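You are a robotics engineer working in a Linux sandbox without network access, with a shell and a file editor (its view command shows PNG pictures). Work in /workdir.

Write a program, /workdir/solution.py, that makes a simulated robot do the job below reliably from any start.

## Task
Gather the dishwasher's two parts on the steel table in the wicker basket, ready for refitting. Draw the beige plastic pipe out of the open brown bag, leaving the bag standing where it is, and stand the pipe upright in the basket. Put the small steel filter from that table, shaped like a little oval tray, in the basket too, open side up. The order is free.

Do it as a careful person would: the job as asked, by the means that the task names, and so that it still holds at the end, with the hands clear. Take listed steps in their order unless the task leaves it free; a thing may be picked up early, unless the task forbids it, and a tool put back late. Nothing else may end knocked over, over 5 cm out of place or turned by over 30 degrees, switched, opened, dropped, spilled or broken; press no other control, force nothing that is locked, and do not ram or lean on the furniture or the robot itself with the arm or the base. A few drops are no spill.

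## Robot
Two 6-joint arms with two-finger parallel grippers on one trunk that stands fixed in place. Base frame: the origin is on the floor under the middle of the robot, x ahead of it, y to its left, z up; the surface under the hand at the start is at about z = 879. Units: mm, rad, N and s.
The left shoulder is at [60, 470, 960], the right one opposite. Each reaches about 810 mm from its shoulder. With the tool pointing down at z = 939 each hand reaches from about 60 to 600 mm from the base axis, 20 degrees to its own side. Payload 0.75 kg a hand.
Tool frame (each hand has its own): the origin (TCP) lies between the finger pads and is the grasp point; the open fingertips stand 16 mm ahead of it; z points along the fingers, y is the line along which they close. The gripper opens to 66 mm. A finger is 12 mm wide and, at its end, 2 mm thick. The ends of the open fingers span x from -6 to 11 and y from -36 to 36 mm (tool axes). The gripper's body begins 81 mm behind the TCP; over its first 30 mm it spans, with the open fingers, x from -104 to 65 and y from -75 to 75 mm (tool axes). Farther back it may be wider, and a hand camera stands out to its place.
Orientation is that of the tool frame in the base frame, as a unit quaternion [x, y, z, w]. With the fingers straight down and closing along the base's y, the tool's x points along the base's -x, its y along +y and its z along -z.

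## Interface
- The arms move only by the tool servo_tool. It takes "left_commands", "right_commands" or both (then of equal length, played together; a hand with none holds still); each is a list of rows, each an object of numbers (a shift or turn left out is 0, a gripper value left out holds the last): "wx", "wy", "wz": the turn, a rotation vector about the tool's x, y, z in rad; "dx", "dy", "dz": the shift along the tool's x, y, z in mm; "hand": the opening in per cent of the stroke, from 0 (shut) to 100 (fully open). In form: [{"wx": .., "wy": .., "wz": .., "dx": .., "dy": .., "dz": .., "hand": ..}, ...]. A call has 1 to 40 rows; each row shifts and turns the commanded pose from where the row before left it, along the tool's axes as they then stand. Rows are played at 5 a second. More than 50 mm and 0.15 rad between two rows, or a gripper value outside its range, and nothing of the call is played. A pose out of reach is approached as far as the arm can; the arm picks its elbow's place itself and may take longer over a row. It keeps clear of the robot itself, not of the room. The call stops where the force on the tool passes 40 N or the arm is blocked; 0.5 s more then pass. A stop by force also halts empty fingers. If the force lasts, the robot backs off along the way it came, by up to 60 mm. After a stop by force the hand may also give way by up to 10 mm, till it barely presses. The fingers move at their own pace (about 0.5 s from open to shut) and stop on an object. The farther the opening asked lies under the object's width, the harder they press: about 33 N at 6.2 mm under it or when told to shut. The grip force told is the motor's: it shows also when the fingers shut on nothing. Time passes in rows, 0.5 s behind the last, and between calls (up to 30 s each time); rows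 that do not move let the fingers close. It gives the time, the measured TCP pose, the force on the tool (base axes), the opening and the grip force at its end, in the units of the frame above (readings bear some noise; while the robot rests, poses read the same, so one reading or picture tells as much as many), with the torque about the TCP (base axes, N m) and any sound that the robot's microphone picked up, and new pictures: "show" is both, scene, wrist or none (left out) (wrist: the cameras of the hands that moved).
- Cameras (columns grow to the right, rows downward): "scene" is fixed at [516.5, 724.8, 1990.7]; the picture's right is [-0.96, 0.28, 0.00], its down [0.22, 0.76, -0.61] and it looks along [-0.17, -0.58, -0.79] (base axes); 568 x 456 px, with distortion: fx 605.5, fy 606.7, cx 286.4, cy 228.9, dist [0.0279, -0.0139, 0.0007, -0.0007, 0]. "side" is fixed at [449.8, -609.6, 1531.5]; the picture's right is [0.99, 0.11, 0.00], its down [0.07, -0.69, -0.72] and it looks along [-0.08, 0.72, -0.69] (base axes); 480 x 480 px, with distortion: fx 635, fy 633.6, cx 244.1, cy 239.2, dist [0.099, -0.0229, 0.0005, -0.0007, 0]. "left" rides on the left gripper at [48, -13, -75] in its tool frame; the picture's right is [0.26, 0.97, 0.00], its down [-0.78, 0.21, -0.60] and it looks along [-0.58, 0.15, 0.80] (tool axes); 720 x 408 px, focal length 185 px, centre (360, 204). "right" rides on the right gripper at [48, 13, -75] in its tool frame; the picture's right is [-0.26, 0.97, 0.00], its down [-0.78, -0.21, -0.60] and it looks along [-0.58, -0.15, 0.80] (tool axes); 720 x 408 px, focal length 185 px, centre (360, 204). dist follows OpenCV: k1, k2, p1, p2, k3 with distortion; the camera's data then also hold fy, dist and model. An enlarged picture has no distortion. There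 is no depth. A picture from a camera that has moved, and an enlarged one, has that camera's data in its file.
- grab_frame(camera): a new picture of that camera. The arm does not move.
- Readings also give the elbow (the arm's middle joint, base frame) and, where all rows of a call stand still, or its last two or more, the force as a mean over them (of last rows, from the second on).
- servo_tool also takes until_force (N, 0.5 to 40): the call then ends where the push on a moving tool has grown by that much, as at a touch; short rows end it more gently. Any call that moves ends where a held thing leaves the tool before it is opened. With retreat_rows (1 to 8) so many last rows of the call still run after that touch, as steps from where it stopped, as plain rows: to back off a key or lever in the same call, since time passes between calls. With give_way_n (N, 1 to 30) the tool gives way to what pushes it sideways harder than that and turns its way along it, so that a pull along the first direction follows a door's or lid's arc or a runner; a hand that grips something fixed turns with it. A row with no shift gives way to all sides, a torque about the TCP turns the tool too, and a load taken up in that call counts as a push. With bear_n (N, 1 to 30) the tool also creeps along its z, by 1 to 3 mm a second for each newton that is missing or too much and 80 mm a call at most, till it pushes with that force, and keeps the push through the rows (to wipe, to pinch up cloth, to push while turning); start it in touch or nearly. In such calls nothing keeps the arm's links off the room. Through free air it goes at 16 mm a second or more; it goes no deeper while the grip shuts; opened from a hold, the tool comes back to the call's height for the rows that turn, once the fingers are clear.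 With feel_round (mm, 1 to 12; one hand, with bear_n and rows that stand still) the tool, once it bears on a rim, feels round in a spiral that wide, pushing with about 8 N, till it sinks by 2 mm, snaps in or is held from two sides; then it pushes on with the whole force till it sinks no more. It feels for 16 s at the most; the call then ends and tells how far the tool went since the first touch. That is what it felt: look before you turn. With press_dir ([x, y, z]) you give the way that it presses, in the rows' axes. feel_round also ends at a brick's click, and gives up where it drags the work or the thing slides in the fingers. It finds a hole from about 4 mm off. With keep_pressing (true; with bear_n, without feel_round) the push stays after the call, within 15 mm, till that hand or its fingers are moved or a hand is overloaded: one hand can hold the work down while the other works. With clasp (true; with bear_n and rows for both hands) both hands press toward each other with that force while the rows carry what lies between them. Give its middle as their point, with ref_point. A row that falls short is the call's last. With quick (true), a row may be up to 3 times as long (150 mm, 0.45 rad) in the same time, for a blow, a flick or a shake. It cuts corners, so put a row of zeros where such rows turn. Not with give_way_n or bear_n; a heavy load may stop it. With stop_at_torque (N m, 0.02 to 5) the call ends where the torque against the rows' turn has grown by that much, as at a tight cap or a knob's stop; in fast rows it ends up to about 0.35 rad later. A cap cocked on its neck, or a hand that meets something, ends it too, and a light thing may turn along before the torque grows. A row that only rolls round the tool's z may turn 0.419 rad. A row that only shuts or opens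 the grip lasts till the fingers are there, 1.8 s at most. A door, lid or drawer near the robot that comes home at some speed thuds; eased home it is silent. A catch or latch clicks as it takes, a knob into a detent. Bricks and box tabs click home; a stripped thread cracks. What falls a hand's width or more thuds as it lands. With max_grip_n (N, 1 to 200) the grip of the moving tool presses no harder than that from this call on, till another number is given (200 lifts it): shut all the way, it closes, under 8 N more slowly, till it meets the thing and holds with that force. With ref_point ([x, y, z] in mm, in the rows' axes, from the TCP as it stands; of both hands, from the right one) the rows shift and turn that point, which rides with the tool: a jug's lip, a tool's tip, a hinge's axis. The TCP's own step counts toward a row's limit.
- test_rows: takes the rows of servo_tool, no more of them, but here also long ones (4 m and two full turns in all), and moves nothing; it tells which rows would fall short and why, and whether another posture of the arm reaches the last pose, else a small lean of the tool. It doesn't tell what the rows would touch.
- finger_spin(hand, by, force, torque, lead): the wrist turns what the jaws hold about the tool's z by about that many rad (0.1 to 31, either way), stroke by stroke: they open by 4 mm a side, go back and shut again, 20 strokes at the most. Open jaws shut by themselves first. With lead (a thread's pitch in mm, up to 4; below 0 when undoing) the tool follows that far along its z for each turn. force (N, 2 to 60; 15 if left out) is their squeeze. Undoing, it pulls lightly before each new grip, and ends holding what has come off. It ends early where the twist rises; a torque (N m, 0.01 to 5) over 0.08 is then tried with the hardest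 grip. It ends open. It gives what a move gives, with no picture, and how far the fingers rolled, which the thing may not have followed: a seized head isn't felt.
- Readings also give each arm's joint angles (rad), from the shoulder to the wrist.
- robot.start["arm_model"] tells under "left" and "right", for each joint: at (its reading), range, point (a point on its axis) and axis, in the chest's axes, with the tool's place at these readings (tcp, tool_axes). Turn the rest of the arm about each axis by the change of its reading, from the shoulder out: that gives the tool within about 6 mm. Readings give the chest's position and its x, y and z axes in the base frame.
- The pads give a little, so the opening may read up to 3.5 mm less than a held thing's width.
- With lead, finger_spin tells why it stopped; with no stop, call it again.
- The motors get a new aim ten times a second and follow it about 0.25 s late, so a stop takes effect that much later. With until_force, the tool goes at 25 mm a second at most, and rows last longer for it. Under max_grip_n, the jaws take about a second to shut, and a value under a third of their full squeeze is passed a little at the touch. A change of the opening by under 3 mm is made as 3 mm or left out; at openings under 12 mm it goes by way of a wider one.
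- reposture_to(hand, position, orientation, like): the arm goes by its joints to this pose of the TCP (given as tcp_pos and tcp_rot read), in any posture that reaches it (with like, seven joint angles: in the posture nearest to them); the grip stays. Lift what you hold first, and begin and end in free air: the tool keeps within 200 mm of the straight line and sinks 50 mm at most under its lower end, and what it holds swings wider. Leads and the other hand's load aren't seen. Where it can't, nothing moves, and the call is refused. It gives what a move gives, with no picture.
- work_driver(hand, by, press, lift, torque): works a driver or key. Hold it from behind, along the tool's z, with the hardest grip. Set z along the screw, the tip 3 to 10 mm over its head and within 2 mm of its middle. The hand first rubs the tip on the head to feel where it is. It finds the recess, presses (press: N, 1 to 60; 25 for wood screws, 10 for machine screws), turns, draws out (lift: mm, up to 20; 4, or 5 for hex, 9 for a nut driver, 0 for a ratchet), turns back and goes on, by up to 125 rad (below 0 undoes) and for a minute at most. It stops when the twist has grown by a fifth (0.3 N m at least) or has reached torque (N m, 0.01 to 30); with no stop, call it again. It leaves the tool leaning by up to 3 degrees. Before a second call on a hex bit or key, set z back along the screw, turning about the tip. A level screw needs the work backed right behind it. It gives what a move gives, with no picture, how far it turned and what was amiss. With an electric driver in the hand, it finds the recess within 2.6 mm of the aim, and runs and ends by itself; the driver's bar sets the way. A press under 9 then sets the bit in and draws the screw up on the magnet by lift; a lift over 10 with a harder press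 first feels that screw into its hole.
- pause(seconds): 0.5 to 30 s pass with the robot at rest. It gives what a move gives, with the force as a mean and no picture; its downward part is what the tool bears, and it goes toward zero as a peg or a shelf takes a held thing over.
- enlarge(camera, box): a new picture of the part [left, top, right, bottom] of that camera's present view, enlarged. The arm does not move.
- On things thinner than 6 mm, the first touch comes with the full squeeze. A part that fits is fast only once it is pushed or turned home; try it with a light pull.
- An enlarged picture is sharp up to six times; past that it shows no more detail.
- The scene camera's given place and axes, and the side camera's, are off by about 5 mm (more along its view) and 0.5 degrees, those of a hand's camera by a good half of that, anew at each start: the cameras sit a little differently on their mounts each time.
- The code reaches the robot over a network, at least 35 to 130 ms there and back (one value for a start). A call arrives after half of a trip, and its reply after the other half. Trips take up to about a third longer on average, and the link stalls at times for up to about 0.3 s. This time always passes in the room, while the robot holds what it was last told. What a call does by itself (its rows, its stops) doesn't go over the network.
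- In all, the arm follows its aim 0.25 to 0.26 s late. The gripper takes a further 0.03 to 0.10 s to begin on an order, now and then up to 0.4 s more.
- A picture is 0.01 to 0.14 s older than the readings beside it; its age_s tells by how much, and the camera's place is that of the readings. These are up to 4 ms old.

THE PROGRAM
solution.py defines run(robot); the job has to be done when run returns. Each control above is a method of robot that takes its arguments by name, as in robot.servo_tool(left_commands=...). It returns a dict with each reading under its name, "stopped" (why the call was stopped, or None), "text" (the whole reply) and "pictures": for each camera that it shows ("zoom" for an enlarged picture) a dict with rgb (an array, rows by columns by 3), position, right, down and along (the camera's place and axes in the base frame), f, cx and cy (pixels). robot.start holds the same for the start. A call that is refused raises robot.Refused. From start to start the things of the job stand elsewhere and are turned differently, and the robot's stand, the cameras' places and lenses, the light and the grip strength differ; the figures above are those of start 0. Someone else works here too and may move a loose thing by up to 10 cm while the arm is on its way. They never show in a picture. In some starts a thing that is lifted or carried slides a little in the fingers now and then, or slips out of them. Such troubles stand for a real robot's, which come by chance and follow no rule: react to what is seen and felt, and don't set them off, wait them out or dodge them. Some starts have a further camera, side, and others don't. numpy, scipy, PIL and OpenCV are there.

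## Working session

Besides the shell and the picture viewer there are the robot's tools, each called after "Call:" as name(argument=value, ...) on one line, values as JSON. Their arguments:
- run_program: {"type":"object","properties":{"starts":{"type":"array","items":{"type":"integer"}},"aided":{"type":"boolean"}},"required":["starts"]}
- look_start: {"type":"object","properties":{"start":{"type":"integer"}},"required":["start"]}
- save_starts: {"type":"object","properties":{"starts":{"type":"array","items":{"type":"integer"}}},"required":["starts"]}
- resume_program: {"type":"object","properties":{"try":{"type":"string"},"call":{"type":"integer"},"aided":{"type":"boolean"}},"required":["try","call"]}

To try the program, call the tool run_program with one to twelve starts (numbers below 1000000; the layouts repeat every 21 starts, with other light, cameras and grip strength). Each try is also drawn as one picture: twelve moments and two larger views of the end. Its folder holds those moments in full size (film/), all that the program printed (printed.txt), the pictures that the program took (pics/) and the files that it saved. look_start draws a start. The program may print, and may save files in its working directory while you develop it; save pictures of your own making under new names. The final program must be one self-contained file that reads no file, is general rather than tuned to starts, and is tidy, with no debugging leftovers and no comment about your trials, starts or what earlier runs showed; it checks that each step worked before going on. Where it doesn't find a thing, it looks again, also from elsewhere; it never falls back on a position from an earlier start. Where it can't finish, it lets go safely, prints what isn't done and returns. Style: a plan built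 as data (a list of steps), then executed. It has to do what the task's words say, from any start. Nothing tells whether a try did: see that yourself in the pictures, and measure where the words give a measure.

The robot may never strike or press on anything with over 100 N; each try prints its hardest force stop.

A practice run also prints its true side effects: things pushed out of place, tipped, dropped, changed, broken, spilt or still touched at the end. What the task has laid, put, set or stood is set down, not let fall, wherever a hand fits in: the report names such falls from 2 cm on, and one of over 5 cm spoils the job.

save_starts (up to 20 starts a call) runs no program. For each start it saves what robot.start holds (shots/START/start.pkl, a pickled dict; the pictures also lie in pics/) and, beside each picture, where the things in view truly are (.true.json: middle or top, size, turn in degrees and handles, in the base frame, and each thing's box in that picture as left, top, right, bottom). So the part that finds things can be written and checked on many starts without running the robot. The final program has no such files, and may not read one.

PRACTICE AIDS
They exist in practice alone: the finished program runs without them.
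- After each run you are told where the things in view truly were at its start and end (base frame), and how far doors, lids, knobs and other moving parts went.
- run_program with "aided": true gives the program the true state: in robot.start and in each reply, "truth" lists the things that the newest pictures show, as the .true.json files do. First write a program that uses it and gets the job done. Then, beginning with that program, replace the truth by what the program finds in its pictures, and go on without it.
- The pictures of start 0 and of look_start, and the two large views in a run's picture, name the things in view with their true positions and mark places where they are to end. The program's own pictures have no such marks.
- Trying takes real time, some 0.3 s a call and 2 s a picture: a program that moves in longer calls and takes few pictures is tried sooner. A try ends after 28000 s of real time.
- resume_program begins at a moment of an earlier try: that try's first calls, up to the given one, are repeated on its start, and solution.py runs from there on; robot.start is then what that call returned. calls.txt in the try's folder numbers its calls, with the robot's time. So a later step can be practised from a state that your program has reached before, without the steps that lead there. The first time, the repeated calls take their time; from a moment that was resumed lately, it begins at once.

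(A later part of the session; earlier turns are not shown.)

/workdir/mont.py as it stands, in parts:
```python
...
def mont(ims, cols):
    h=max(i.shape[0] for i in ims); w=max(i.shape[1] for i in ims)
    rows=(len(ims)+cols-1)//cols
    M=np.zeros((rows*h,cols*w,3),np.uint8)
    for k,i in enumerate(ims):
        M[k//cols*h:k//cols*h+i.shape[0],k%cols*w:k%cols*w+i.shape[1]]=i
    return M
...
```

```bash
cd /workdir && cat lib0.py vis0.py show.py summ.py t_plan.py mont.py; ls runs; ls shots | head -100 | tr '\n' ' '; ls shots/0 shots/0/pics
```

```text
import numpy as np, cv2, pickle
from scipy.spatial.transform import Rotation as Ro
np.set_printoptions(precision=2,suppress=True,linewidth=200)
SIGN={'left':-1.0,'right':1.0}
C=np.array([[0,0,1.],[0,1,0],[-1,0,0]])
def rx(a): c,s=np.cos(a),np.sin(a); return np.array([[1,0,0],[0,c,-s],[0,s,c]])
def ry(a): c,s=np.cos(a),np.sin(a); return np.array([[c,0,s],[0,1,0],[-s,0,c]])
def rz(a): c,s=np.cos(a),np.sin(a); return np.array([[c,-s,0],[s,c,0],[0,0,1]])
def sh(h): return np.array([60.,-470*SIGN[h],960.])
def fk(h,q):
    s=SIGN[h]; A=rz(s*q[0]); e=sh(h)+A@ry(q[1])@[60,0,300.]
    F=A@ry(q[1]+q[3]-np.pi/2); w=e+F@[300.,0,0]
    R=F@rx(s*q[4])@ry(q[5])@rx(s*q[6])@C
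    return w+R[:,2]*200,R,e,w
def aim(yaw,pitch,roll=0): return rz(yaw)@ry(pitch)@rx(roll)@C
def proj(c,P):
    d=np.asarray(P,float)-c['position']; x=d@c['right'];y=d@c['down'];z=d@c['along'];x=x/z;y=y/z
    if 'dist' in c:
        k=c['dist'];r=x*x+y*y;g=1+k[0]*r+k[1]*r*r
        x,y=x*g+2*k[2]*x*y+k[3]*(r+2*x*x),y*g+k[2]*(r+2*y*y)+2*k[3]*x*y
    return np.stack([c['f']*x+c['cx'],c.get('fy',c['f'])*y+c['cy']],-1)
class Bot:
    def __init__(s,robot):
        s.r=robot; s.last=robot.start; s.log=[('start',None,robot.start)]
        s.cmd={h:s.pose(h) for h in SIGN}
    def pose(s,h): return np.array(s.last[h+'_tcp_pos']),Ro.from_quat(s.last[h+'_tcp_rot']).as_matrix()
    def rec(s,name,args,r):
        s.log.append((name,args,r))
        if 'left_tcp_pos' in r: s.last=r
        return r
    def rows(s,start,ways,step=30,turn=0.12,hand=None):
        p,R=start; out=[]
        for P,Q in ways:
            P=np.array(P,float); w=Ro.from_matrix(R.T@Q).as_rotvec()
            n=max(1,int(np.ceil(max(np.linalg.norm(P-p)/step,np.linalg.norm(w)/turn))))
            d=(P-p)/n
            for i in range(n):
                l=R.T@d; row=dict(zip(('dx','dy','dz','wx','wy','wz'),map(float,[*l,*(w/n)])))
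                if hand is not None: row['hand']=hand
                out.append(row); R=R@Ro.from_rotvec(w/n).as_matrix(); p=p+d
        return out
    def go(s,h,ways,step=30,turn=0.12,hand=None,frm='cmd',still=0,tag='',**kw):
        rows=s.rows(s.cmd[h] if frm=='cmd' else s.pose(h),ways,step,turn,hand)+[{'dx':0.}]*still
        for i in range(0,len(rows),40):
            r=s.rec('servo',(h,ways,tag),s.r.servo_tool(**{h+'_commands':rows[i:i+40]},**kw))
            if r['stopped']: break
        s.cmd[h]=(np.array(ways[-1][0],float),ways[-1][1])
        s.say(h,tag); return r
    def say(s,h,tag=''):
        p,R=s.pose(h); r=s.last
        print(tag,h,'t',r['time'],'p',p,'err',p-s.cmd[h][0],'rot',np.degrees(Ro.from_matrix(R@s.cmd[h][1].T).as_rotvec()),'F',r[h+'_wrist_force'],'w',r[h+'_width'],r[h+'_grasp_force'],'q',np.array(r[h+'_joint angles']),r['stopped'])
    def grab(s,c): return s.rec('grab',c,s.r.grab_frame(camera=c))
    def zoom(s,c,box): return s.rec('zoom',c,s.r.enlarge(camera=c,box=[int(b) for b in box]))
    def zoom_at(s,c,P,rad):
        cam=s.r.start['pictures'][c]; u=proj(cam,P); k=rad*cam['f']/np.linalg.norm(np.array(P)-cam['position'])
        H,W=cam['rgb'].shape[:2]
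        return s.zoom(c,[max(0,u[0]-k),max(0,u[1]-k),min(W,u[0]+k),min(H,u[1]+k)])
    def save(s): pickle.dump(s.log,open('log.pkl','wb'))
def things(r):
    t=r['truth']
    if isinstance(t,dict): t=t.get('things',t)
    return {x['name']:x for x in t}
LO=np.array([-3.05,-1.81,0,0.035,-3.05,-1.83,-3.05]);HI=np.array([3.05,1.22,0,3.1,3.05,2.19,3.05])
def ik(h,p,R,like=None):
    s=SIGN[h]; w=np.asarray(p)-200*R[:,2]-sh(h); az=np.arctan2(w[1],w[0]); r=np.hypot(w[0],w[1]); d=np.hypot(r,w[2]); L=np.hypot(60,300)
    if d>L+300-0.5: return None
    el=np.arctan2(w[2],r)+np.arccos((L*L+d*d-300**2)/(2*L*d))
    q1=np.pi/2-el-np.arctan2(60,300)
    fp=-np.arctan2(w[2]-L*np.sin(el),r-L*np.cos(el))
    M=(rz(az)@ry(fp)).T@R@C.T
    best=None
    for sg in (1,-1):
        q5=sg*np.arccos(np.clip(M[0,0],-1,1))
        if abs(np.sin(q5))<1e-4: a=0 if like is None else s*like[4]; b=np.arctan2(M[2,1],M[1,1])-a
        else: a=np.arctan2(sg*M[1,0],-sg*M[2,0]); b=np.arctan2(sg*M[0,1],sg*M[0,2])
        q=np.array([s*az,q1,0,fp-q1+np.pi/2,s*a,q5,s*b])
        c=np.abs(q-(like if like is not None else np.r_[q[:4],0,q[5],0])).sum()
        if best is None or c<best[0]: best=(c,q)
    return best[1]
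def jpath(h,qs,n=None):
    out=[]
    for a,b in zip(qs[:-1],qs[1:]):
        a=np.array(a);b=np.array(b)
        k=max(1,int(np.ceil(max(np.abs(b-a).max()/0.08,np.linalg.norm(fk(h,a)[0]-fk(h,b)[0])/25))))
        out+=[fk(h,a+(b-a)*(i+1)/k)[:2] for i in range(k)]
    return out
def radial(h,p,pitch,roll=0):
    v=np.asarray(p)-sh(h); return np.array(p,float),aim(np.arctan2(v[1],v[0]),pitch,roll)

def band(h,q):
    p,R,e,w=fk(h,q); m=0.5*(np.hypot(*(p-sh(h))[:2])+np.hypot(*(w-sh(h))[:2]))
    up=np.array([3,-5,0,5,4,4,5])*1e-3; dn=np.array([-3,-(10+.072*m),0,-18,-4,-8,-5])*1e-3
    return dn,up
class Arm:
    def __init__(s,b,h):
        s.b=b;s.h=h;s.cmd=s.q();s.des=s.q();s.corr=np.zeros((2,7))
    def q(s): return np.array(s.b.last[s.h+'_joint angles'])
    def pose(s): return fk(s.h,s.q())[:2]
    def mid(s,q): return (sum(band(s.h,q))+s.corr.sum(0))/2
    def sync(s,q):
        c=q+s.mid(q); p,R=fk(s.h,c)[:2]
        s.b.rec('rep',(s.h,q),s.b.r.reposture_to(hand=s.h,position=[float(x) for x in p],orientation=[float(x) for x in Ro.from_matrix(R).as_quat()],like=[float(x) for x in c]))
        s.cmd=c;s.des=q;s.say('sync')
    def say(s,tag):
        r=s.b.last;h=s.h;p,R=s.pose();P,Q=fk(h,s.des)[:2]
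        print('%-8s %s t%.1f'%(tag,h[0],r['time']),np.round(p),'err',np.round(p-P,1),'dq',np.round(1000*np.delete(s.q()-s.des,2)).astype(int),'q5 %.2f'%s.q()[5],'F',r[h+'_wrist_force'],'w',r[h+'_width'],r[h+'_grasp_force'],r['stopped'] or '','SHORT' if 'short' in r['text'] else '')
    def play(s,cs,hand=None,**kw):
        rows=[];h=s.h
        for c in cs:
            a=s.cmd;p,R=fk(h,a)[:2];P,Q=fk(h,c)[:2]
            n=max(1,int(np.ceil(max(np.linalg.norm(P-p)/45,Ro.from_matrix(R.T@Q).magnitude()/0.135))))
            for i in range(n):
                P,Q=fk(h,a+(c-a)*(i+1)/n)[:2]
                row=dict(zip(('dx','dy','dz','wx','wy','wz'),map(float,[*(R.T@(P-p)),*Ro.from_matrix(R.T@Q).as_rotvec()])))
                if hand is not None: row['hand']=hand
                rows.append(row);p,R=P,Q
            s.cmd=c
        for i in range(0,len(rows),40):
            r=s.b.rec('servo',(h,s.cmd,''),s.b.r.servo_tool(**{h+'_commands':rows[i:i+40]},**kw))
            if r['stopped']: break
        return r
    def follow(s,qs,tag='',**kw):
        prev=s.q();cs=[];d=np.zeros(7)
        for q in qs:
            v=q-prev; d=np.where(np.abs(v)>0.0015,np.sign(v),0); prev=np.where(d!=0,q,prev)
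            dn,up=np.array(band(s.h,q))+s.corr
            off=np.where(d>0,up,np.where(d<0,dn,(up+dn)/2))
            if not cs: cs.append(s.q()+off)
            cs.append(q+off)
        cs+=[cs[-1]]*2+[qs[-1]+s.mid(qs[-1])]
        r=s.play(cs,**kw); s.des=qs[-1]
        res=s.des-s.q()
        if not r['stopped']:
            for j in range(7):
                if d[j]: s.corr[int(d[j]>0),j]+=0.7*np.clip(res[j],-.015,.015)
        s.say(tag); return r
    def joints(s,qs,step=35,**kw):
        out=[];a=s.q()
        for b in qs:
            k=max(1,int(np.ceil(max(np.abs(b-a).max()/0.11,np.linalg.norm(fk(s.h,a)[0]-fk(s.h,b)[0])/step))))
            out+=[a+(b-a)*(i+1)/k for i in range(k)];a=b
        return s.follow(out,**kw)
    def line(s,P,Q,step=15,**kw):
        p,R=fk(s.h,s.des)[:2];w=Ro.from_matrix(R.T@Q).as_rotvec();n=max(1,int(np.ceil(max(np.linalg.norm(P-p)/step,np.linalg.norm(w)/.08))))
        qs=[];q=s.des
        for i in range(1,n+1):
            q=ik(s.h,p+(P-p)*i/n,R@Ro.from_rotvec(w*i/n).as_matrix(),q);qs.append(q)
        return s.follow(qs,**kw)
    def settle(s,tol=2,n=3):
        for i in range(n):
            if np.linalg.norm(s.pose()[0]-fk(s.h,s.des)[0])<tol: break
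            s.follow([s.des],tag=' settle')
    def grip(s,pc,rows=4,**kw):
        r=s.play([s.cmd]*rows,hand=pc,**kw); s.say('grip'); return r
from lib0 import *
def axes(c):
    M=np.stack([c['right'],c['down'],c['along']],1); u,_,vt=np.linalg.svd(M); return u@vt
def finger_pts(w):
    out=[]
    for s in (1,-1):
        P=[]
        for z,x,y0,y1 in ((16,6,0,2),(-15,16,2,13),(-42,28,4,25),(-60,28,6,27),(-80,21,6,28)):
            P+=[(a*x,s*(w/2+y),z) for a in (1,-1) for y in (y0,y1)]
        out.append(np.array(P,float))
    out.append(np.array([(x,y,z) for x in (-22,22) for y in (-78,78) for z in (-100,-70)],float))
    return out
def hand_mask(c,p,R,w,grow=5):
    H,W=c['rgb'].shape[:2]; m=np.zeros((H,W),np.uint8); A=axes(c)
    for P in finger_pts(w):
        P=np.concatenate([P+d for d in grow*np.vstack([np.eye(3),-np.eye(3)])])
        X=(P@R.T+p-c['position'])@A
        X[:,2]=np.maximum(X[:,2],1.0)
        uv=np.clip(X[:,:2]/X[:,2:]*c['f']+[c['cx'],c['cy']],-2e4,2e4)
        cv2.fillConvexPoly(m,cv2.convexHull(uv.astype(np.int32)),1)
    return m
def level(c,mask,dbg=None):
    g=cv2.cvtColor(c['rgb'],cv2.COLOR_RGB2GRAY); g=(255*(g/255.)**0.6).astype(np.uint8)
    seg=cv2.createLineSegmentDetector(cv2.LSD_REFINE_STD,0.8,0.7,1.0).detect(g)[0][:,0]
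    ln=np.hypot(*(seg[:,2:]-seg[:,:2]).T); mid=((seg[:,2:]+seg[:,:2])/2).astype(int)
    ok=(ln>14)&(mask[np.clip(mid[:,1],0,g.shape[0]-1),np.clip(mid[:,0],0,g.shape[1]-1)]==0)
    seg,ln=seg[ok],ln[ok]; A=axes(c)
    ray=lambda uv:np.c_[(uv+0.5-[c['cx'],c['cy']])/c['f'],np.ones(len(uv))]@A.T
    n=np.cross(ray(seg[:,:2]),ray(seg[:,2:])); n/=np.linalg.norm(n,axis=1)[:,None]
    w=np.minimum(ln,120)
    g1=np.radians(np.arange(-9,9.1,1)); G=np.stack(np.meshgrid(g1,g1,g1),-1).reshape(-1,3)
    E=np.abs(np.einsum('gij,nj->gni',Ro.from_rotvec(G).as_matrix(),n)).min(2)
    sc=np.exp(-(E/0.014)**2)@w
    Q=Ro.from_rotvec(G[sc.argmax()]).as_matrix()
    for s in (.015,.012,.008,.008,.006,.006):
        m=n@Q.T; k=np.abs(m).argmin(1); e=m[np.arange(len(m)),k]; J=np.cross(m,np.eye(3)[k])
        ww=w*np.exp(-(e/s)**2/2); H=J.T@(J*ww[:,None])
        Q=Ro.from_rotvec(np.linalg.solve(H+1e-3*np.eye(3),-J.T@(ww*e))).as_matrix()@Q
    if dbg is not None:
        im=c['rgb'][:,:,::-1].copy(); im[mask>0,0]=90
        for s_,kk,ee in zip(seg.astype(int),k,e):
            cv2.line(im,tuple(s_[:2]),tuple(s_[2:]),[(0,0,255),(0,255,0),(255,0,0)][kk] if abs(ee)<.012 else (0,255,255),2 if abs(ee)<.012 else 1)
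        dbg.append(im)
    return Q,np.linalg.eigvalsh(H),ww.sum()/w.sum()
def tcp(r,h): return np.array(r[h+'_tcp_pos']),Ro.from_quat(r[h+'_tcp_rot']).as_matrix()
import sys, cv2, numpy as np
from mont import mont
cols=int(sys.argv[1]); sc=float(sys.argv[2])
ims=[]
for f in sys.argv[3:]:
    i=cv2.imread(f); i=(255*(i/255.)**0.8).astype(np.uint8)
    i=cv2.resize(i,None,fx=sc,fy=sc,interpolation=cv2.INTER_AREA if sc<1 else cv2.INTER_CUBIC)
    cv2.putText(i,f.split('/')[-1][:-4],(3,14),0,0.5,(0,255,0),1); ims.append(i)
cv2.imwrite('view/a.png',mont(ims,cols))
import pickle, json, glob, sys
import numpy as np
def truth(s):
    T={}
    for f in glob.glob(f'shots/{s}/pics/*.true.json'):
        for t in json.load(open(f))['things']:
            T.setdefault(t['name'],t)
    return T
if __name__=='__main__':
  for s in range(int(sys.argv[1]),int(sys.argv[2])):
    d=pickle.load(open(f'shots/{s}/start.pkl','rb'))
    T=truth(s)
    print(s, list(d['pictures']), d['left_tcp_pos'], d['right_tcp_pos'], d['chest position'], np.round(d['pictures']['scene']['position']), d['pictures']['scene']['rgb'].shape, d['pictures']['scene']['f'])
    for n,t in T.items():
        print('    ',n,t['centre'],t.get('size'),t.get('yaw'),t.get('tilt'),t.get('foot_top_z'))
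import time,sys
exec(''.join(open(f'src/{n}.py').read() for n in ('a_head','b_kin','c_room','d_plan')))
from summ import truth
import lib0
np.set_printoptions(precision=2,suppress=True,linewidth=200)
q=np.array([.5,.3,1.,.4,.8,2.]);
for h in SIDE:
    T,e=forward(h,q); p,R,e0,w=lib0.fk(h,np.insert(q,2,0)); print(abs(T.pos-p).max(),abs(T.rot-R).max(),inverse(h,T))
def world(s):
    T={}
    for k in (s,s+21,*[x for x in list(range(1000,1020))+list(range(500000,500020)) if x%21==s]):
        try: T={**truth(k),**T}
        except Exception: pass
    g=lambda n:upright(*T[n]['centre'][:2],T[n]['foot_top_z'][1],np.radians(T[n]['yaw']))
    T.setdefault('long steel pan',dict(centre=[550,{6:468,9:468,17:418,19:468}.get(s,418)],foot_top_z=[0,979],yaw=0))
    return {k:g(n) for k,n in dict(pipe='dishwasher overflow pipe',basket='bread basket',filter='dishwasher filter',bag='bag of sugar',pan='long steel pan').items() if n in T}
if __name__=='__main__':
  for s in range(21):
    W=world(s); W['bag']=W['pipe'].moved(-37*UP); t=time.time()
    obs=[(PAN,W['pan']),(BAG,W['bag']),(PIPE,W['pipe'])]
    v,info=plan_filter_grip(W['filter'],W['basket'],obs); grip=filter_grip(*info[:3])
    v2,pose,row=plan_filter_place(grip,W['basket'],obs); t1=time.time()
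    tray=Pose(pose.pos,turn('Z',pose.yaw))
    r,v3=plan_pipe(W['pipe'].pos,W['basket'],tray,[(BAG,W['bag'])]+dishwasher(W['bag']))
    tool=pipe_tool(W['pipe'].pos,*r[:2]); t2=pipe_tool(in_basket(W['basket'],PIPE,*r[2:4]).pos,r[4],r[1])
    ob=[(BAG,W['bag'])]+dishwasher(W['bag'])+[(BASKET,W['basket'])]
    0 and print('      ',[np.array([clearance('right',p,66,[o]) for o in ob]+[ease('right',p)]).round().astype(int).tolist() for p in (tool,backed_off(tool),tool.moved(DRAW_OUT*UP),t2,backed_off(t2),t2.moved(90*UP))])
    print(s,'%.1f'%v,np.array(info),'take %.0f'%clearance('left',W['filter']@filter_grip(*info),33,obs+[(BASKET,W['basket'])]),'put %.0f'%clearance('left',pose@grip,20,obs+[(BASKET,W['basket'])]),'place %.1f'%v2,row,'| pipe %.1f'%v3,r,'q',inverse('right',tool)[0][3:],inverse('right',t2)[0][3:],'t %.1f %.1f'%(t1-t,time.time()-t1))
import pickle, sys, numpy as np, cv2
def mont(ims, cols):
    h=max(i.shape[0] for i in ims); w=max(i.shape[1] for i in ims)
    rows=(len(ims)+cols-1)//cols
    M=np.zeros((rows*h,cols*w,3),np.uint8)
    for k,i in enumerate(ims):
        M[k//cols*h:k//cols*h+i.shape[0],k%cols*w:k%cols*w+i.shape[1]]=i
    return M
if __name__=='__main__':
    cam=sys.argv[1]; ims=[]
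    for s in range(int(sys.argv[2]),int(sys.argv[3])):
        d=pickle.load(open(f'shots/{s}/start.pkl','rb'))
        if cam in d['pictures']:
            i=d['pictures'][cam]['rgb'][:,:,::-1].copy()
            cv2.putText(i,str(s),(5,25),0,0.8,(0,255,0),2); ims.append(i)
    cv2.imwrite(sys.argv[5],mont(ims,int(sys.argv[4])))
003_start8
004_start7
005_start1
005_start5
006_start9
007_start9
008_start15
011_start0
011_start7
012_start7
013_start10
013_start1016
013_start13
013_start14
013_start2
013_start32
013_start500016
013_start7
0 1 10 1000 1001 1002 1003 1004 1005 1006 1007 1008 1009 1010 1011 1012 1013 1014 1015 1016 1017 1018 1019 11 12 13 14 15 16 17 18 19 2 20 21 22 23 24 25 26 27 28 29 3 30 31 32 33 34 35 36 37 38 39 4 5 500000 500001 500002 500003 500004 500005 500006 500007 500008 500009 500010 500011 500012 500013 500014 500015 500016 500017 500018 500019 6 7 8 9 shots/0:
pics
start.pkl

shots/0/pics:
000_left.json
000_left.png
000_left.true.json
000_right.json
000_right.png
000_right.true.json
000_scene.json
000_scene.png
000_scene.true.json
000_side.json
000_side.png
000_side.true.json
```

```bash
cd /workdir && cat runs/013_start10/printed.txt; ls runs/013_start10/pics | tr '\n' ' '; cat shots/0/pics/000_scene.true.json | head -120
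```

```text
fold     1 t2.2 [ 277.  220. 1092.] err [ 1.6 -0.4  2.2] dq [ -3.   6. -13.   0.  11.   3.] F [7.8, -7.3, 6.6] w 66.0 []
park     2 t4.8 [ 292.  706. 1091.] err [ 2.1 -1.   1.3] dq [ 11.   2.  -5. -12.   2.  10.] F [3.9, 3.0, -1.5] w 66.0 []
lower    3 t7.0 [ 447. -747. 1066.] err [ 3.4 -0.2 -4.5] dq [ 5. 15. -6. -3. -1. -0.] F [12.4, -9.1, 4.6] w 66.0 []
fold     4 t8.4 [ 329. -665. 1091.] err [ 1.3 -1.4  1. ] dq [  1.   8. -10.  -5.   6.   7.] F [7.2, -7.9, 5.7] w 66.0 []
park     5 t9.6 [ 376. -570. 1092.] err [ 0.8 -2.8  1.8] dq [-9.  4. -7.  5.  0. -5.] F [9.1, -4.4, 5.4] w 66.0 []
look     12 t12.2 [ 331.  287. 1133.] err [-1.1  3.3  2.7] dq [ -8. -15.   7.   3.  -4.  -2.] F [-6.3, 5.6, -10.1] w 66.0 []
-0.5079717670067727 [ 2.   -1.    0.88  0.01]
above    14 t14.8 [ 446.  200. 1052.] err [-2.3  4.4  6. ] dq [ -4. -19.   4.   2.  12.  -2.] F [-9.4, 8.6, -4.0] w 66.0 [('filter', [461.0, 225.0, 895.0], 156.0, 0, [879.0, 911.0])]
hover    17 t18.7 [447. 197. 966.] err [-1.4  1.4 -0.3] dq [ 1. -5.  6. -9.  2. 10.] F [-3.5, 5.0, -3.8] w 33.0 [('filter', [461.0, 225.0, 895.0], 156.0, 0, [879.0, 911.0])]
-0.5079717670067727 [ 2.   -1.    0.88  0.01]
near     20 t23.5 [449. 194. 943.] err [ 1.4 -1.6  1.7] dq [ -3.   2.  -9.  22.   0. -21.] F [3.3, -2.6, -0.3] w 33.0 [('filter', [461.0, 225.0, 895.0], 156.0, 0, [879.0, 911.0])]
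down     21 t25.7 [447. 196. 904.] err [-1.4  0.6 -2.4] dq [ -1.   2.   3.  14.  -0. -13.] F [-2.7, 1.7, -2.8] w 33.0 [('filter', [461.0, 225.0, 895.0], 156.0, 0, [879.0, 911.0]), ('basket', [680.0, 88.0, 911.0], -140.0, 0, [879.0, 944.0])]
shut     22 t28.1 [448. 196. 906.] err [ 0.3  0.6 -0. ] dq [-1. -0.  1. -9. -0. -1.] F [-0.3, -1.6, 0.0] w 2.9 [('filter', [458.0, 217.0, 896.0], 157.0, 2, [879.0, 913.0])]
up       24 t31.0 [ 449.  195. 1012.] err [ 1.3 -0.5  0.8] dq [-1.  3. -6. -1.  3.  2.] F [8.7, -7.5, 2.4] w 2.4 [('filter', [462.0, 217.0, 1000.0], 156.0, 6, [980.0, 1020.0])]
0.5426743431002988 [  3.71 -17.39  -0.33  -0.07]
over     27 t34.7 [ 641.   79. 1008.] err [0.3 0.1 0.5] dq [  2.  13. -30. -13.  21.  15.] F [-14.0, 7.9, -6.3] w 2.4 [('filter', [665.0, 93.0, 997.0], 131.0, 5, [976.0, 1018.0]), ('basket', [680.0, 88.0, 911.0], -140.0, 0, [879.0, 944.0])]
low      29 t37.2 [642.  80. 958.] err [0.4 0.8 0.5] dq [ 1.  0. -3. -8.  3.  9.] F [-21.5, 12.1, -6.9] w 2.4 [('filter', [664.0, 95.0, 945.0], 131.0, 6, [925.0, 965.0]), ('basket', [680.0, 88.0, 911.0], -140.0, 0, [879.0, 944.0])]
down     31 t41.5 [641.  79. 917.] err [ 0.2 -0.1  1.9] dq [-0. -1. -3.  1.  2. -2.] F [3.0, -2.1, 1.2] w 2.4 [('filter', [664.0, 93.0, 904.0], 131.0, 6, [882.0, 926.0]), ('basket', [680.0, 88.0, 911.0], -140.0, 0, [879.0, 944.0])]
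open     32 t43.1 [642.  79. 917.] err [ 0.4 -0.3  2.7] dq [-0. -1. -5.  1.  2. -2.] F [-3.1, 1.9, -0.6] w 20.4 [('filter', [663.0, 94.0, 899.0], 131.0, 0, [883.0, 915.0]), ('basket', [680.0, 88.0, 911.0], -140.0, 0, [879.0, 944.0])]
up       34 t45.6 [642.  78. 976.] err [ 0.7 -1.2 -7. ] dq [ 1. 13. -5. -1. -3. -4.] F [26.6, -14.2, 4.1] w 20.4 [('filter', [663.0, 94.0, 899.0], 131.0, 0, [883.0, 915.0]), ('basket', [680.0, 88.0, 911.0], -140.0, 0, [879.0, 944.0])]
7.228943506644061 [ -0.33   0.09  76.9  -23.39  -0.27]
turn     41 t54.2 [ 384. -407. 1092.] err [ 0.4 -2.3  1.6] dq [-8. -3. -1.  3. -1. -5.] F [3.7, 0.0, -1.9] w 66.0 []
flip     42 t57.1 [ 416. -508. 1255.] err [-0.5  0.1  1.2] dq [-1. -3. -1.  0. -4.  3.] F [3.5, 4.4, 0.8] w 66.0 []
far      44 t58.8 [ 517. -132. 1121.] err [-1.4 -5.1  8.8] dq [ -6. -23.   7.   4.  -8.  -2.] F [-9.4, -10.3, -0.8] w 66.0 [('pipe', [620.0, -100.0, 968.0], 180.0, 0, [882.0, 1054.0])]
back     46 t60.8 [ 558. -117. 1064.] err [ 0.9 -0.9  0.4] dq [-2.  1. -1. -2.  3.  7.] F [0.9, 1.2, -1.4] w 66.0 [('pipe', [620.0, -100.0, 968.0], 180.0, 0, [882.0, 1054.0])]
at       48 t63.7 [ 619.  -99. 1042.] err [-0.7  1.3 -1. ] dq [ 1.  0.  1. -3. -5.  2.] F [4.9, 3.5, -2.0] w 66.0 [('pipe', [620.0, -100.0, 968.0], 180.0, 0, [882.0, 1054.0]), ('bag', [620.0, -100.0, 948.0], 180.0, 0, [879.0, 1017.0])]
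shut     50 t66.4 [ 620. -100. 1043.] err [ 0.1  0.3 -0.2] dq [-1.  0.  1. -9. -3.  9.] F [5.7, 4.8, -0.6] w 40.5 [('pipe', [619.0, -97.0, 969.0], 180.0, 3, [882.0, 1056.0]), ('bag', [620.0, -100.0, 948.0], 180.0, 0, [879.0, 1017.0])]
out      55 t72.5 [ 620.  -99. 1199.] err [0.5 0.6 0.5] dq [  1.   3.  -3. -14.   1.  16.] F [9.1, 8.3, 4.4] w 40.5 [('pipe', [623.0, -96.0, 1131.0], 180.0, 3, [1044.0, 1219.0]), ('bag', [620.0, -100.0, 948.0], 180.0, 0, [879.0, 1017.0])]
up [ 606.06   56.49 1144.  ]
carried  59 t79.1 [ 607.   56. 1140.] err [ 1.3 -0.3 -3.9] dq [ -1.   1.  10. -13.  -4.  17.] F [8.0, 12.7, -0.7] w 40.5 [('pipe', [609.0, 61.0, 1075.0], -167.0, 3, [988.0, 1163.0]), ('bag', [620.0, -100.0, 948.0], 180.0, 0, [879.0, 1017.0])]
over     64 t84.0 [ 606.   57. 1119.] err [ 0.   0.2 -0.1] dq [ -1.   0.  -2.  16.  -2. -17.] F [-5.6, -7.4, -2.4] w 40.5 [('pipe', [607.0, 62.0, 1054.0], -166.0, 3, [967.0, 1141.0]), ('basket', [680.0, 88.0, 911.0], -140.0, 0, [879.0, 944.0])]
low      68 t89.8 [ 606.   56. 1063.] err [ 0.1 -0.   3.8] dq [ -0.  -2.  -3. -14.   0.  11.] F [9.3, 9.2, -3.7] w 40.5 [('pipe', [606.0, 63.0, 994.0], -166.0, 3, [906.0, 1081.0]), ('basket', [680.0, 88.0, 911.0], -140.0, 0, [879.0, 944.0])]
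down     70 t93.6 [ 607.   56. 1046.] err [ 0.6 -0.6  2.1] dq [-0. -0. -5.  9.  4. -7.] F [-7.2, -7.8, -0.5] w 40.5 [('pipe', [606.0, 62.0, 977.0], -166.0, 2, [890.0, 1064.0]), ('basket', [680.0, 88.0, 911.0], -140.0, 0, [879.0, 944.0])]
ajar     72 t94.9 [ 607.   56. 1048.] err [ 0.8 -0.5  3.6] dq [ -0.  -0. -12.  37.   4. -38.] F [-7.6, -7.6, -0.3] w 44.5 [('pipe', [609.0, 62.0, 970.0], -168.0, 3, [883.0, 1057.0])]
away     77 t99.1 [ 549.   27. 1065.] err [-0.5  1.3  0.5] dq [ 1.  1. -3. -3. -2. -0.] F [0.0, 0.4, -0.3] w 66.0 [('pipe', [611.0, 57.0, 969.0], -167.0, 0, [883.0, 1055.0]), ('basket', [680.0, 88.0, 911.0], -140.0, 0, [879.0, 944.0]), ('filter', [663.0, 94.0, 899.0], 131.0, 0, [883.0, 915.0]), ('bag', [620.0, -100.0, 948.0], 180.0, 0, [879.0, 1017.0])]
000_left.json 000_left.png 000_right.json 000_right.png 000_scene.json 000_scene.png 000_side.json 000_side.png 007_scene.json 007_scene.png 008_side.json 008_side.png 009_zoom.json 009_zoom.png 010_zoom.json 010_zoom.png 011_zoom.json 011_zoom.png 013_left.json 013_left.png 016_left.json 016_left.png 019_left.json 019_left.png 023_left.json 023_left.png 028_left.json 028_left.png 031_left.json 031_left.png 032_scene.json 032_scene.png 034_left.json 034_left.png 041_left.json 041_left.png 044_left.json 044_left.png 047_scene.json 047_scene.png 048_side.json 048_side.png 053_right.json 053_right.png 055_right.json 055_right.png 057_right.json 057_right.png 060_right.json 060_right.png 064_right.json 064_right.png 065_scene.json 065_scene.png 066_zoom.json 066_zoom.png 071_right.json 071_right.png 075_right.json 075_right.png 076_scene.json 076_scene.png 081_right.json 081_right.png 086_right.json 086_right.png 089_right.json 089_right.png 090_scene.json 090_scene.png 091_side.json 091_side.png {"time_s": 0.0,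 "things": [{"name": "dishwasher overflow pipe", "centre": [401.0, -150.0, 968.0], "size": [40.0, 40.0, 172.0], "yaw": 180.0, "tilt": 0, "foot_top_z": [882.0, 1054.0], "box": [210, 167, 229, 198]}, {"name": "bread basket", "centre": [391.0, 16.0, 911.0], "size": [230.0, 160.0, 65.0], "yaw": 176.0, "tilt": 0, "foot_top_z": [879.0, 944.0], "box": [185, 228, 308, 321]}, {"name": "dishwasher filter", "centre": [505.0, 196.0, 895.0], "size": [92.0, 67.0, 32.0], "yaw": -59.0, "tilt": 0, "foot_top_z": [879.0, 911.0], "box": [183, 340, 240, 392]}, {"name": "bag of sugar", "centre": [401.0, -150.0, 948.0], "size": [91.0, 64.0, 138.0], "yaw": 180.0, "tilt": 0, "foot_top_z": [879.0, 1017.0], "box": [198, 171, 247, 238]}, {"name": "long steel pan", "centre": [500.0, 368.0, 929.0], "size": [325.0, 176.0, 100.0], "yaw": -180.0, "tilt": 0, "foot_top_z": [879.0, 979.0], "box": [127, 368, 338, 460]}, {"name": "spoon drawer", "centre": [460.0, -2.0, 758.0], "handles": [[266.0, -2.0, 775.0]], "moves": "slides", "axis": [-1.0, 0.0, 0.0], "now": 0.0, "shut_open": [0.0, 384.0]}]}
```

```bash
cd /workdir && python3 show.py 3 1 runs/013_start10/pics/007_scene.png runs/013_start7/pics/007_scene.png runs/013_start2/pics/007_scene.png runs/013_start14/pics/007_scene.png runs/013_start32/pics/007_scene.png runs/013_start1016/pics/007_scene.png
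```

```text
[ WARN:0@0.058] global loadsave.cpp:275 findDecoder imread_('runs/013_start14/pics/007_scene.png'): can't open/read file: check file path/integrity
Traceback (most recent call last):
  File "/workdir/show.py", line 6, in <module>
    i=cv2.imread(f); i=(255*(i/255.)**0.8).astype(np.uint8)
                             ~^~~~~
TypeError: unsupported operand type(s) for /: 'NoneType' and 'float'
```

View /workdir/view/a.png

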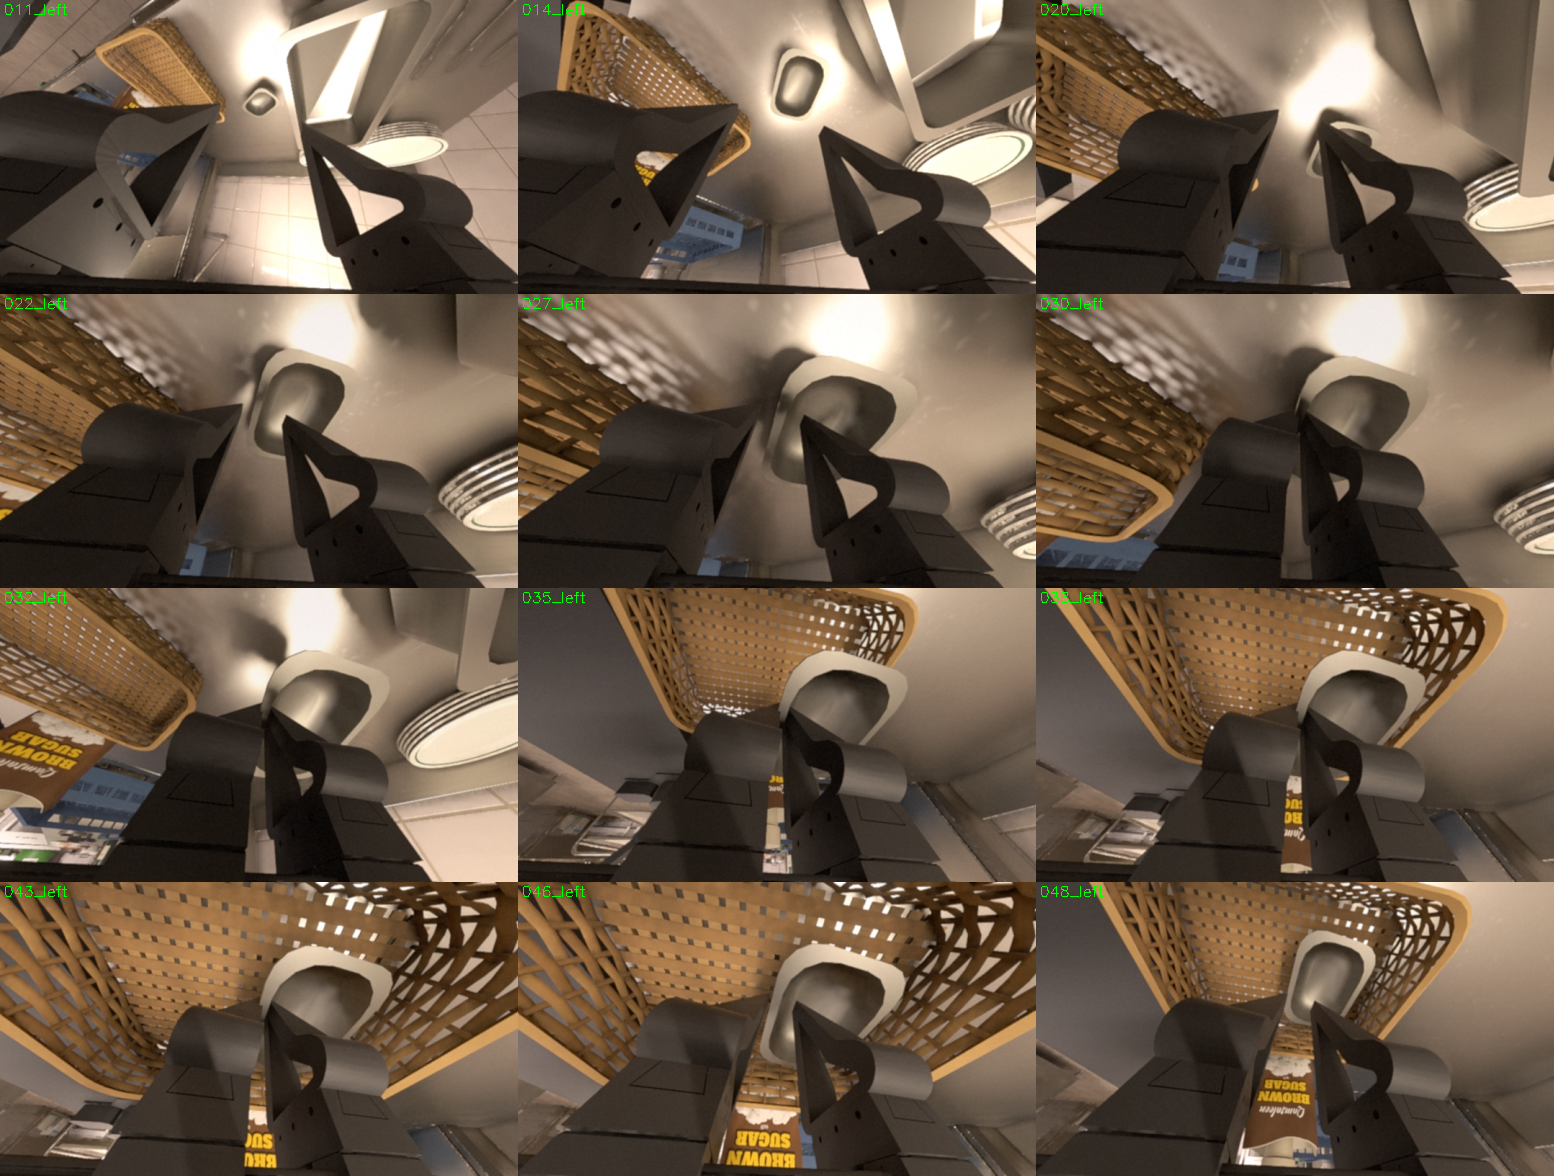

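```bash
cd /workdir && cat > data.py <<'EOF'
import pickle, numpy as np, glob, cv2
from mont import mont
NAMES=dict(pipe='dishwasher overflow pipe',basket='bread basket',filter='dishwasher filter',bag='bag of sugar',pan='long steel pan')
def frames(run):
    """list of (index, camera, picture, readings, truth)"""
    log=pickle.load(open(f'runs/{run}/log.pkl','rb')); rd={}; T={}; out=[]
    for i,(name,kw,r) in enumerate(log):
        rd={**rd,**{k:v for k,v in r.items() if k not in('pictures','truth')}}
        t=r.get('truth') or []
        if isinstance(t,dict): t=t.get('things',t)
        T={**T,**{x['name']:x for x in t}}
        for c,p in (r.get('pictures') or {}).items():
            out.append((i,c if c!='zoom' else 'zoom_'+kw['camera'],p,rd,{k:T[n] for k,n in NAMES.items() if n in T}))
    return out
RUNS=['011_start0']+['013_start%d'%s for s in (7,10,2,14,32,13,1016,500016)]
def save(ims,cols,sc=1,name='a',gamma=0.8):
    ims=[cv2.resize((255*(i/255.)**gamma).astype(np.uint8)[:,:,::-1],None,fx=sc,fy=sc,interpolation=cv2.INTER_AREA if sc<1 else cv2.INTER_CUBIC) for i in ims]
    cv2.imwrite(f'view/{name}.png',mont(ims,cols))
EOF
python3 -c "
from data import *
ims=[]
for r in RUNS:
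    F=frames(r); print(r,[(i,c) for i,c,*_ in F][:14])
    ims.append([p for i,c,p,*_ in F if c=='scene'][1]['rgb'])
save(ims,3)
"
```

```text
011_start0 [(0, 'scene'), (0, 'right'), (0, 'left'), (0, 'side'), (6, 'scene'), (7, 'side'), (9, 'left'), (11, 'left'), (16, 'left'), (18, 'left'), (22, 'left'), (24, 'left'), (26, 'left'), (28, 'left')]
013_start7 [(0, 'scene'), (0, 'right'), (0, 'left'), (0, 'side'), (6, 'scene'), (7, 'side'), (8, 'zoom_scene'), (9, 'zoom_scene'), (10, 'zoom_scene'), (12, 'left'), (14, 'left'), (17, 'left'), (22, 'left'), (26, 'left')]
013_start10 [(0, 'scene'), (0, 'right'), (0, 'left'), (0, 'side'), (6, 'scene'), (7, 'side'), (8, 'zoom_scene'), (9, 'zoom_scene'), (10, 'zoom_scene'), (12, 'left'), (14, 'left'), (17, 'left'), (20, 'left'), (24, 'left')]
013_start2 [(0, 'scene'), (0, 'right'), (0, 'left'), (0, 'side'), (6, 'scene'), (7, 'side'), (8, 'zoom_scene'), (9, 'zoom_scene'), (10, 'zoom_scene'), (12, 'left'), (14, 'left'), (18, 'left'), (21, 'left'), (25, 'left')]
013_start14 [(0, 'scene'), (0, 'right'), (0, 'left'), (0, 'side'), (6, 'scene'), (7, 'side'), (8, 'zoom_scene'), (9, 'zoom_scene'), (10, 'zoom_scene'), (12, 'left'), (14, 'left'), (17, 'left'), (20, 'left'), (24, 'left')]
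013_start32 [(0, 'scene'), (0, 'right'), (0, 'left'), (0, 'side'), (6, 'scene'), (7, 'side'), (8, 'zoom_scene'), (9, 'zoom_scene'), (10, 'zoom_scene'), (12, 'left'), (14, 'left'), (17, 'left'), (21, 'left'), (25, 'left')]
013_start13 [(0, 'scene'), (0, 'right'), (0, 'left'), (0, 'side'), (6, 'scene'), (7, 'side'), (8, 'zoom_scene'), (9, 'zoom_scene'), (10, 'zoom_scene'), (12, 'left'), (14, 'left'), (17, 'left'), (20, 'left'), (24, 'left')]
013_start1016 [(0, 'scene'), (0, 'right'), (0, 'left'), (0, 'side'), (6, 'scene'), (7, 'side'), (8, 'zoom_scene'), (9, 'zoom_scene'), (10, 'zoom_scene'), (12, 'left'), (14, 'left'), (17, 'left'), (21, 'left'), (27, 'left')]
013_start500016 [(0, 'scene'), (0, 'right'), (0, 'left'), (0, 'side'), (6, 'scene'), (7, 'side'), (8, 'zoom_scene'), (9, 'zoom_scene'), (10, 'zoom_scene'), (12, 'left'), (14, 'left'), (17, 'left'), (20, 'left'), (24, 'left')]
```

View /workdir/view/a.png

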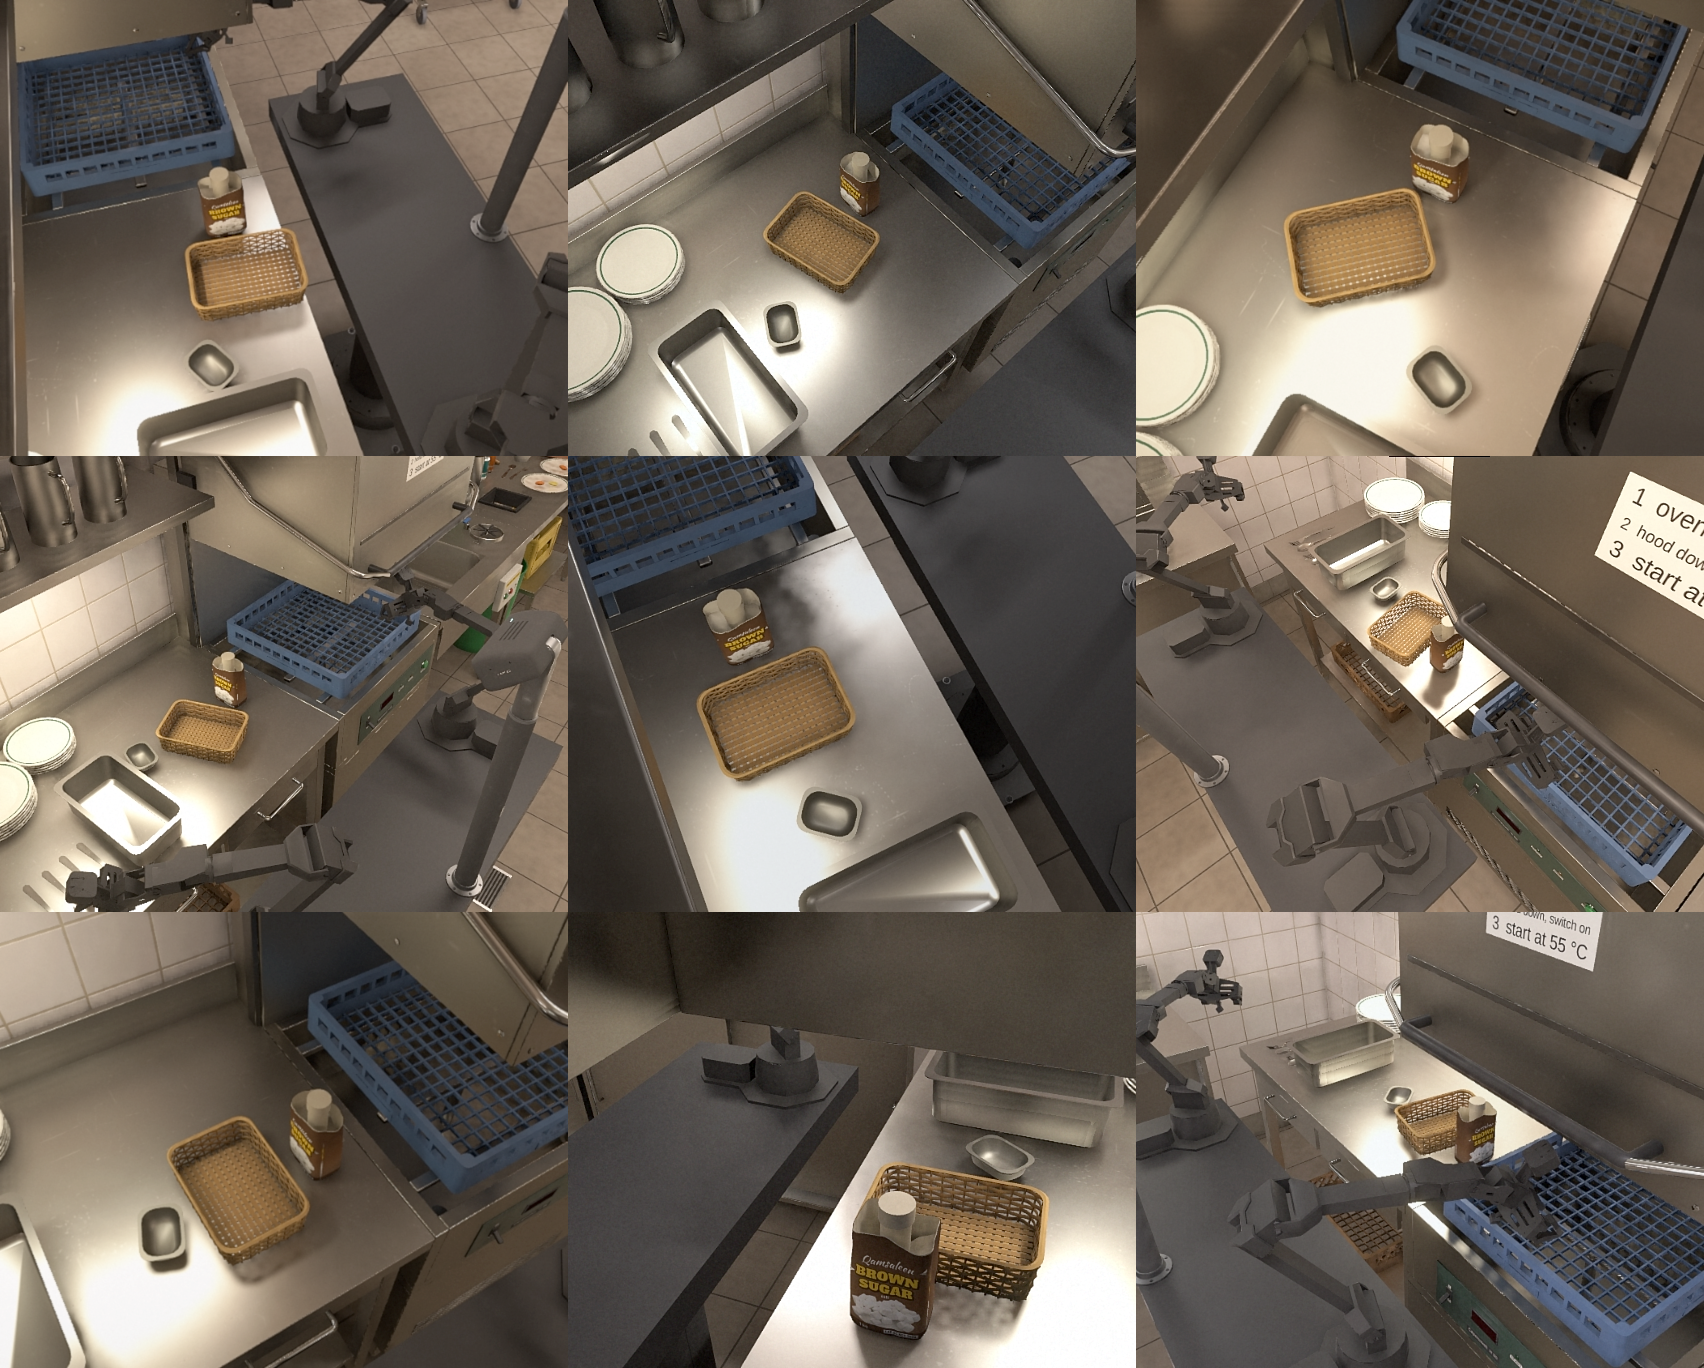

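```bash
cd /workdir && python3 -c "
from data import *
ims=[]
for r in ('013_start10','013_start2','013_start14'):
    F=[p['rgb'] for i,c,p,*_ in frames(r) if c=='right']; print(len(F))
    ims.append([F[k] for k in (1,2,3,5,8)])
save([ims[j][k] for k in range(5) for j in range(3)],3,0.8)
"
```

```text
11
11
11
```

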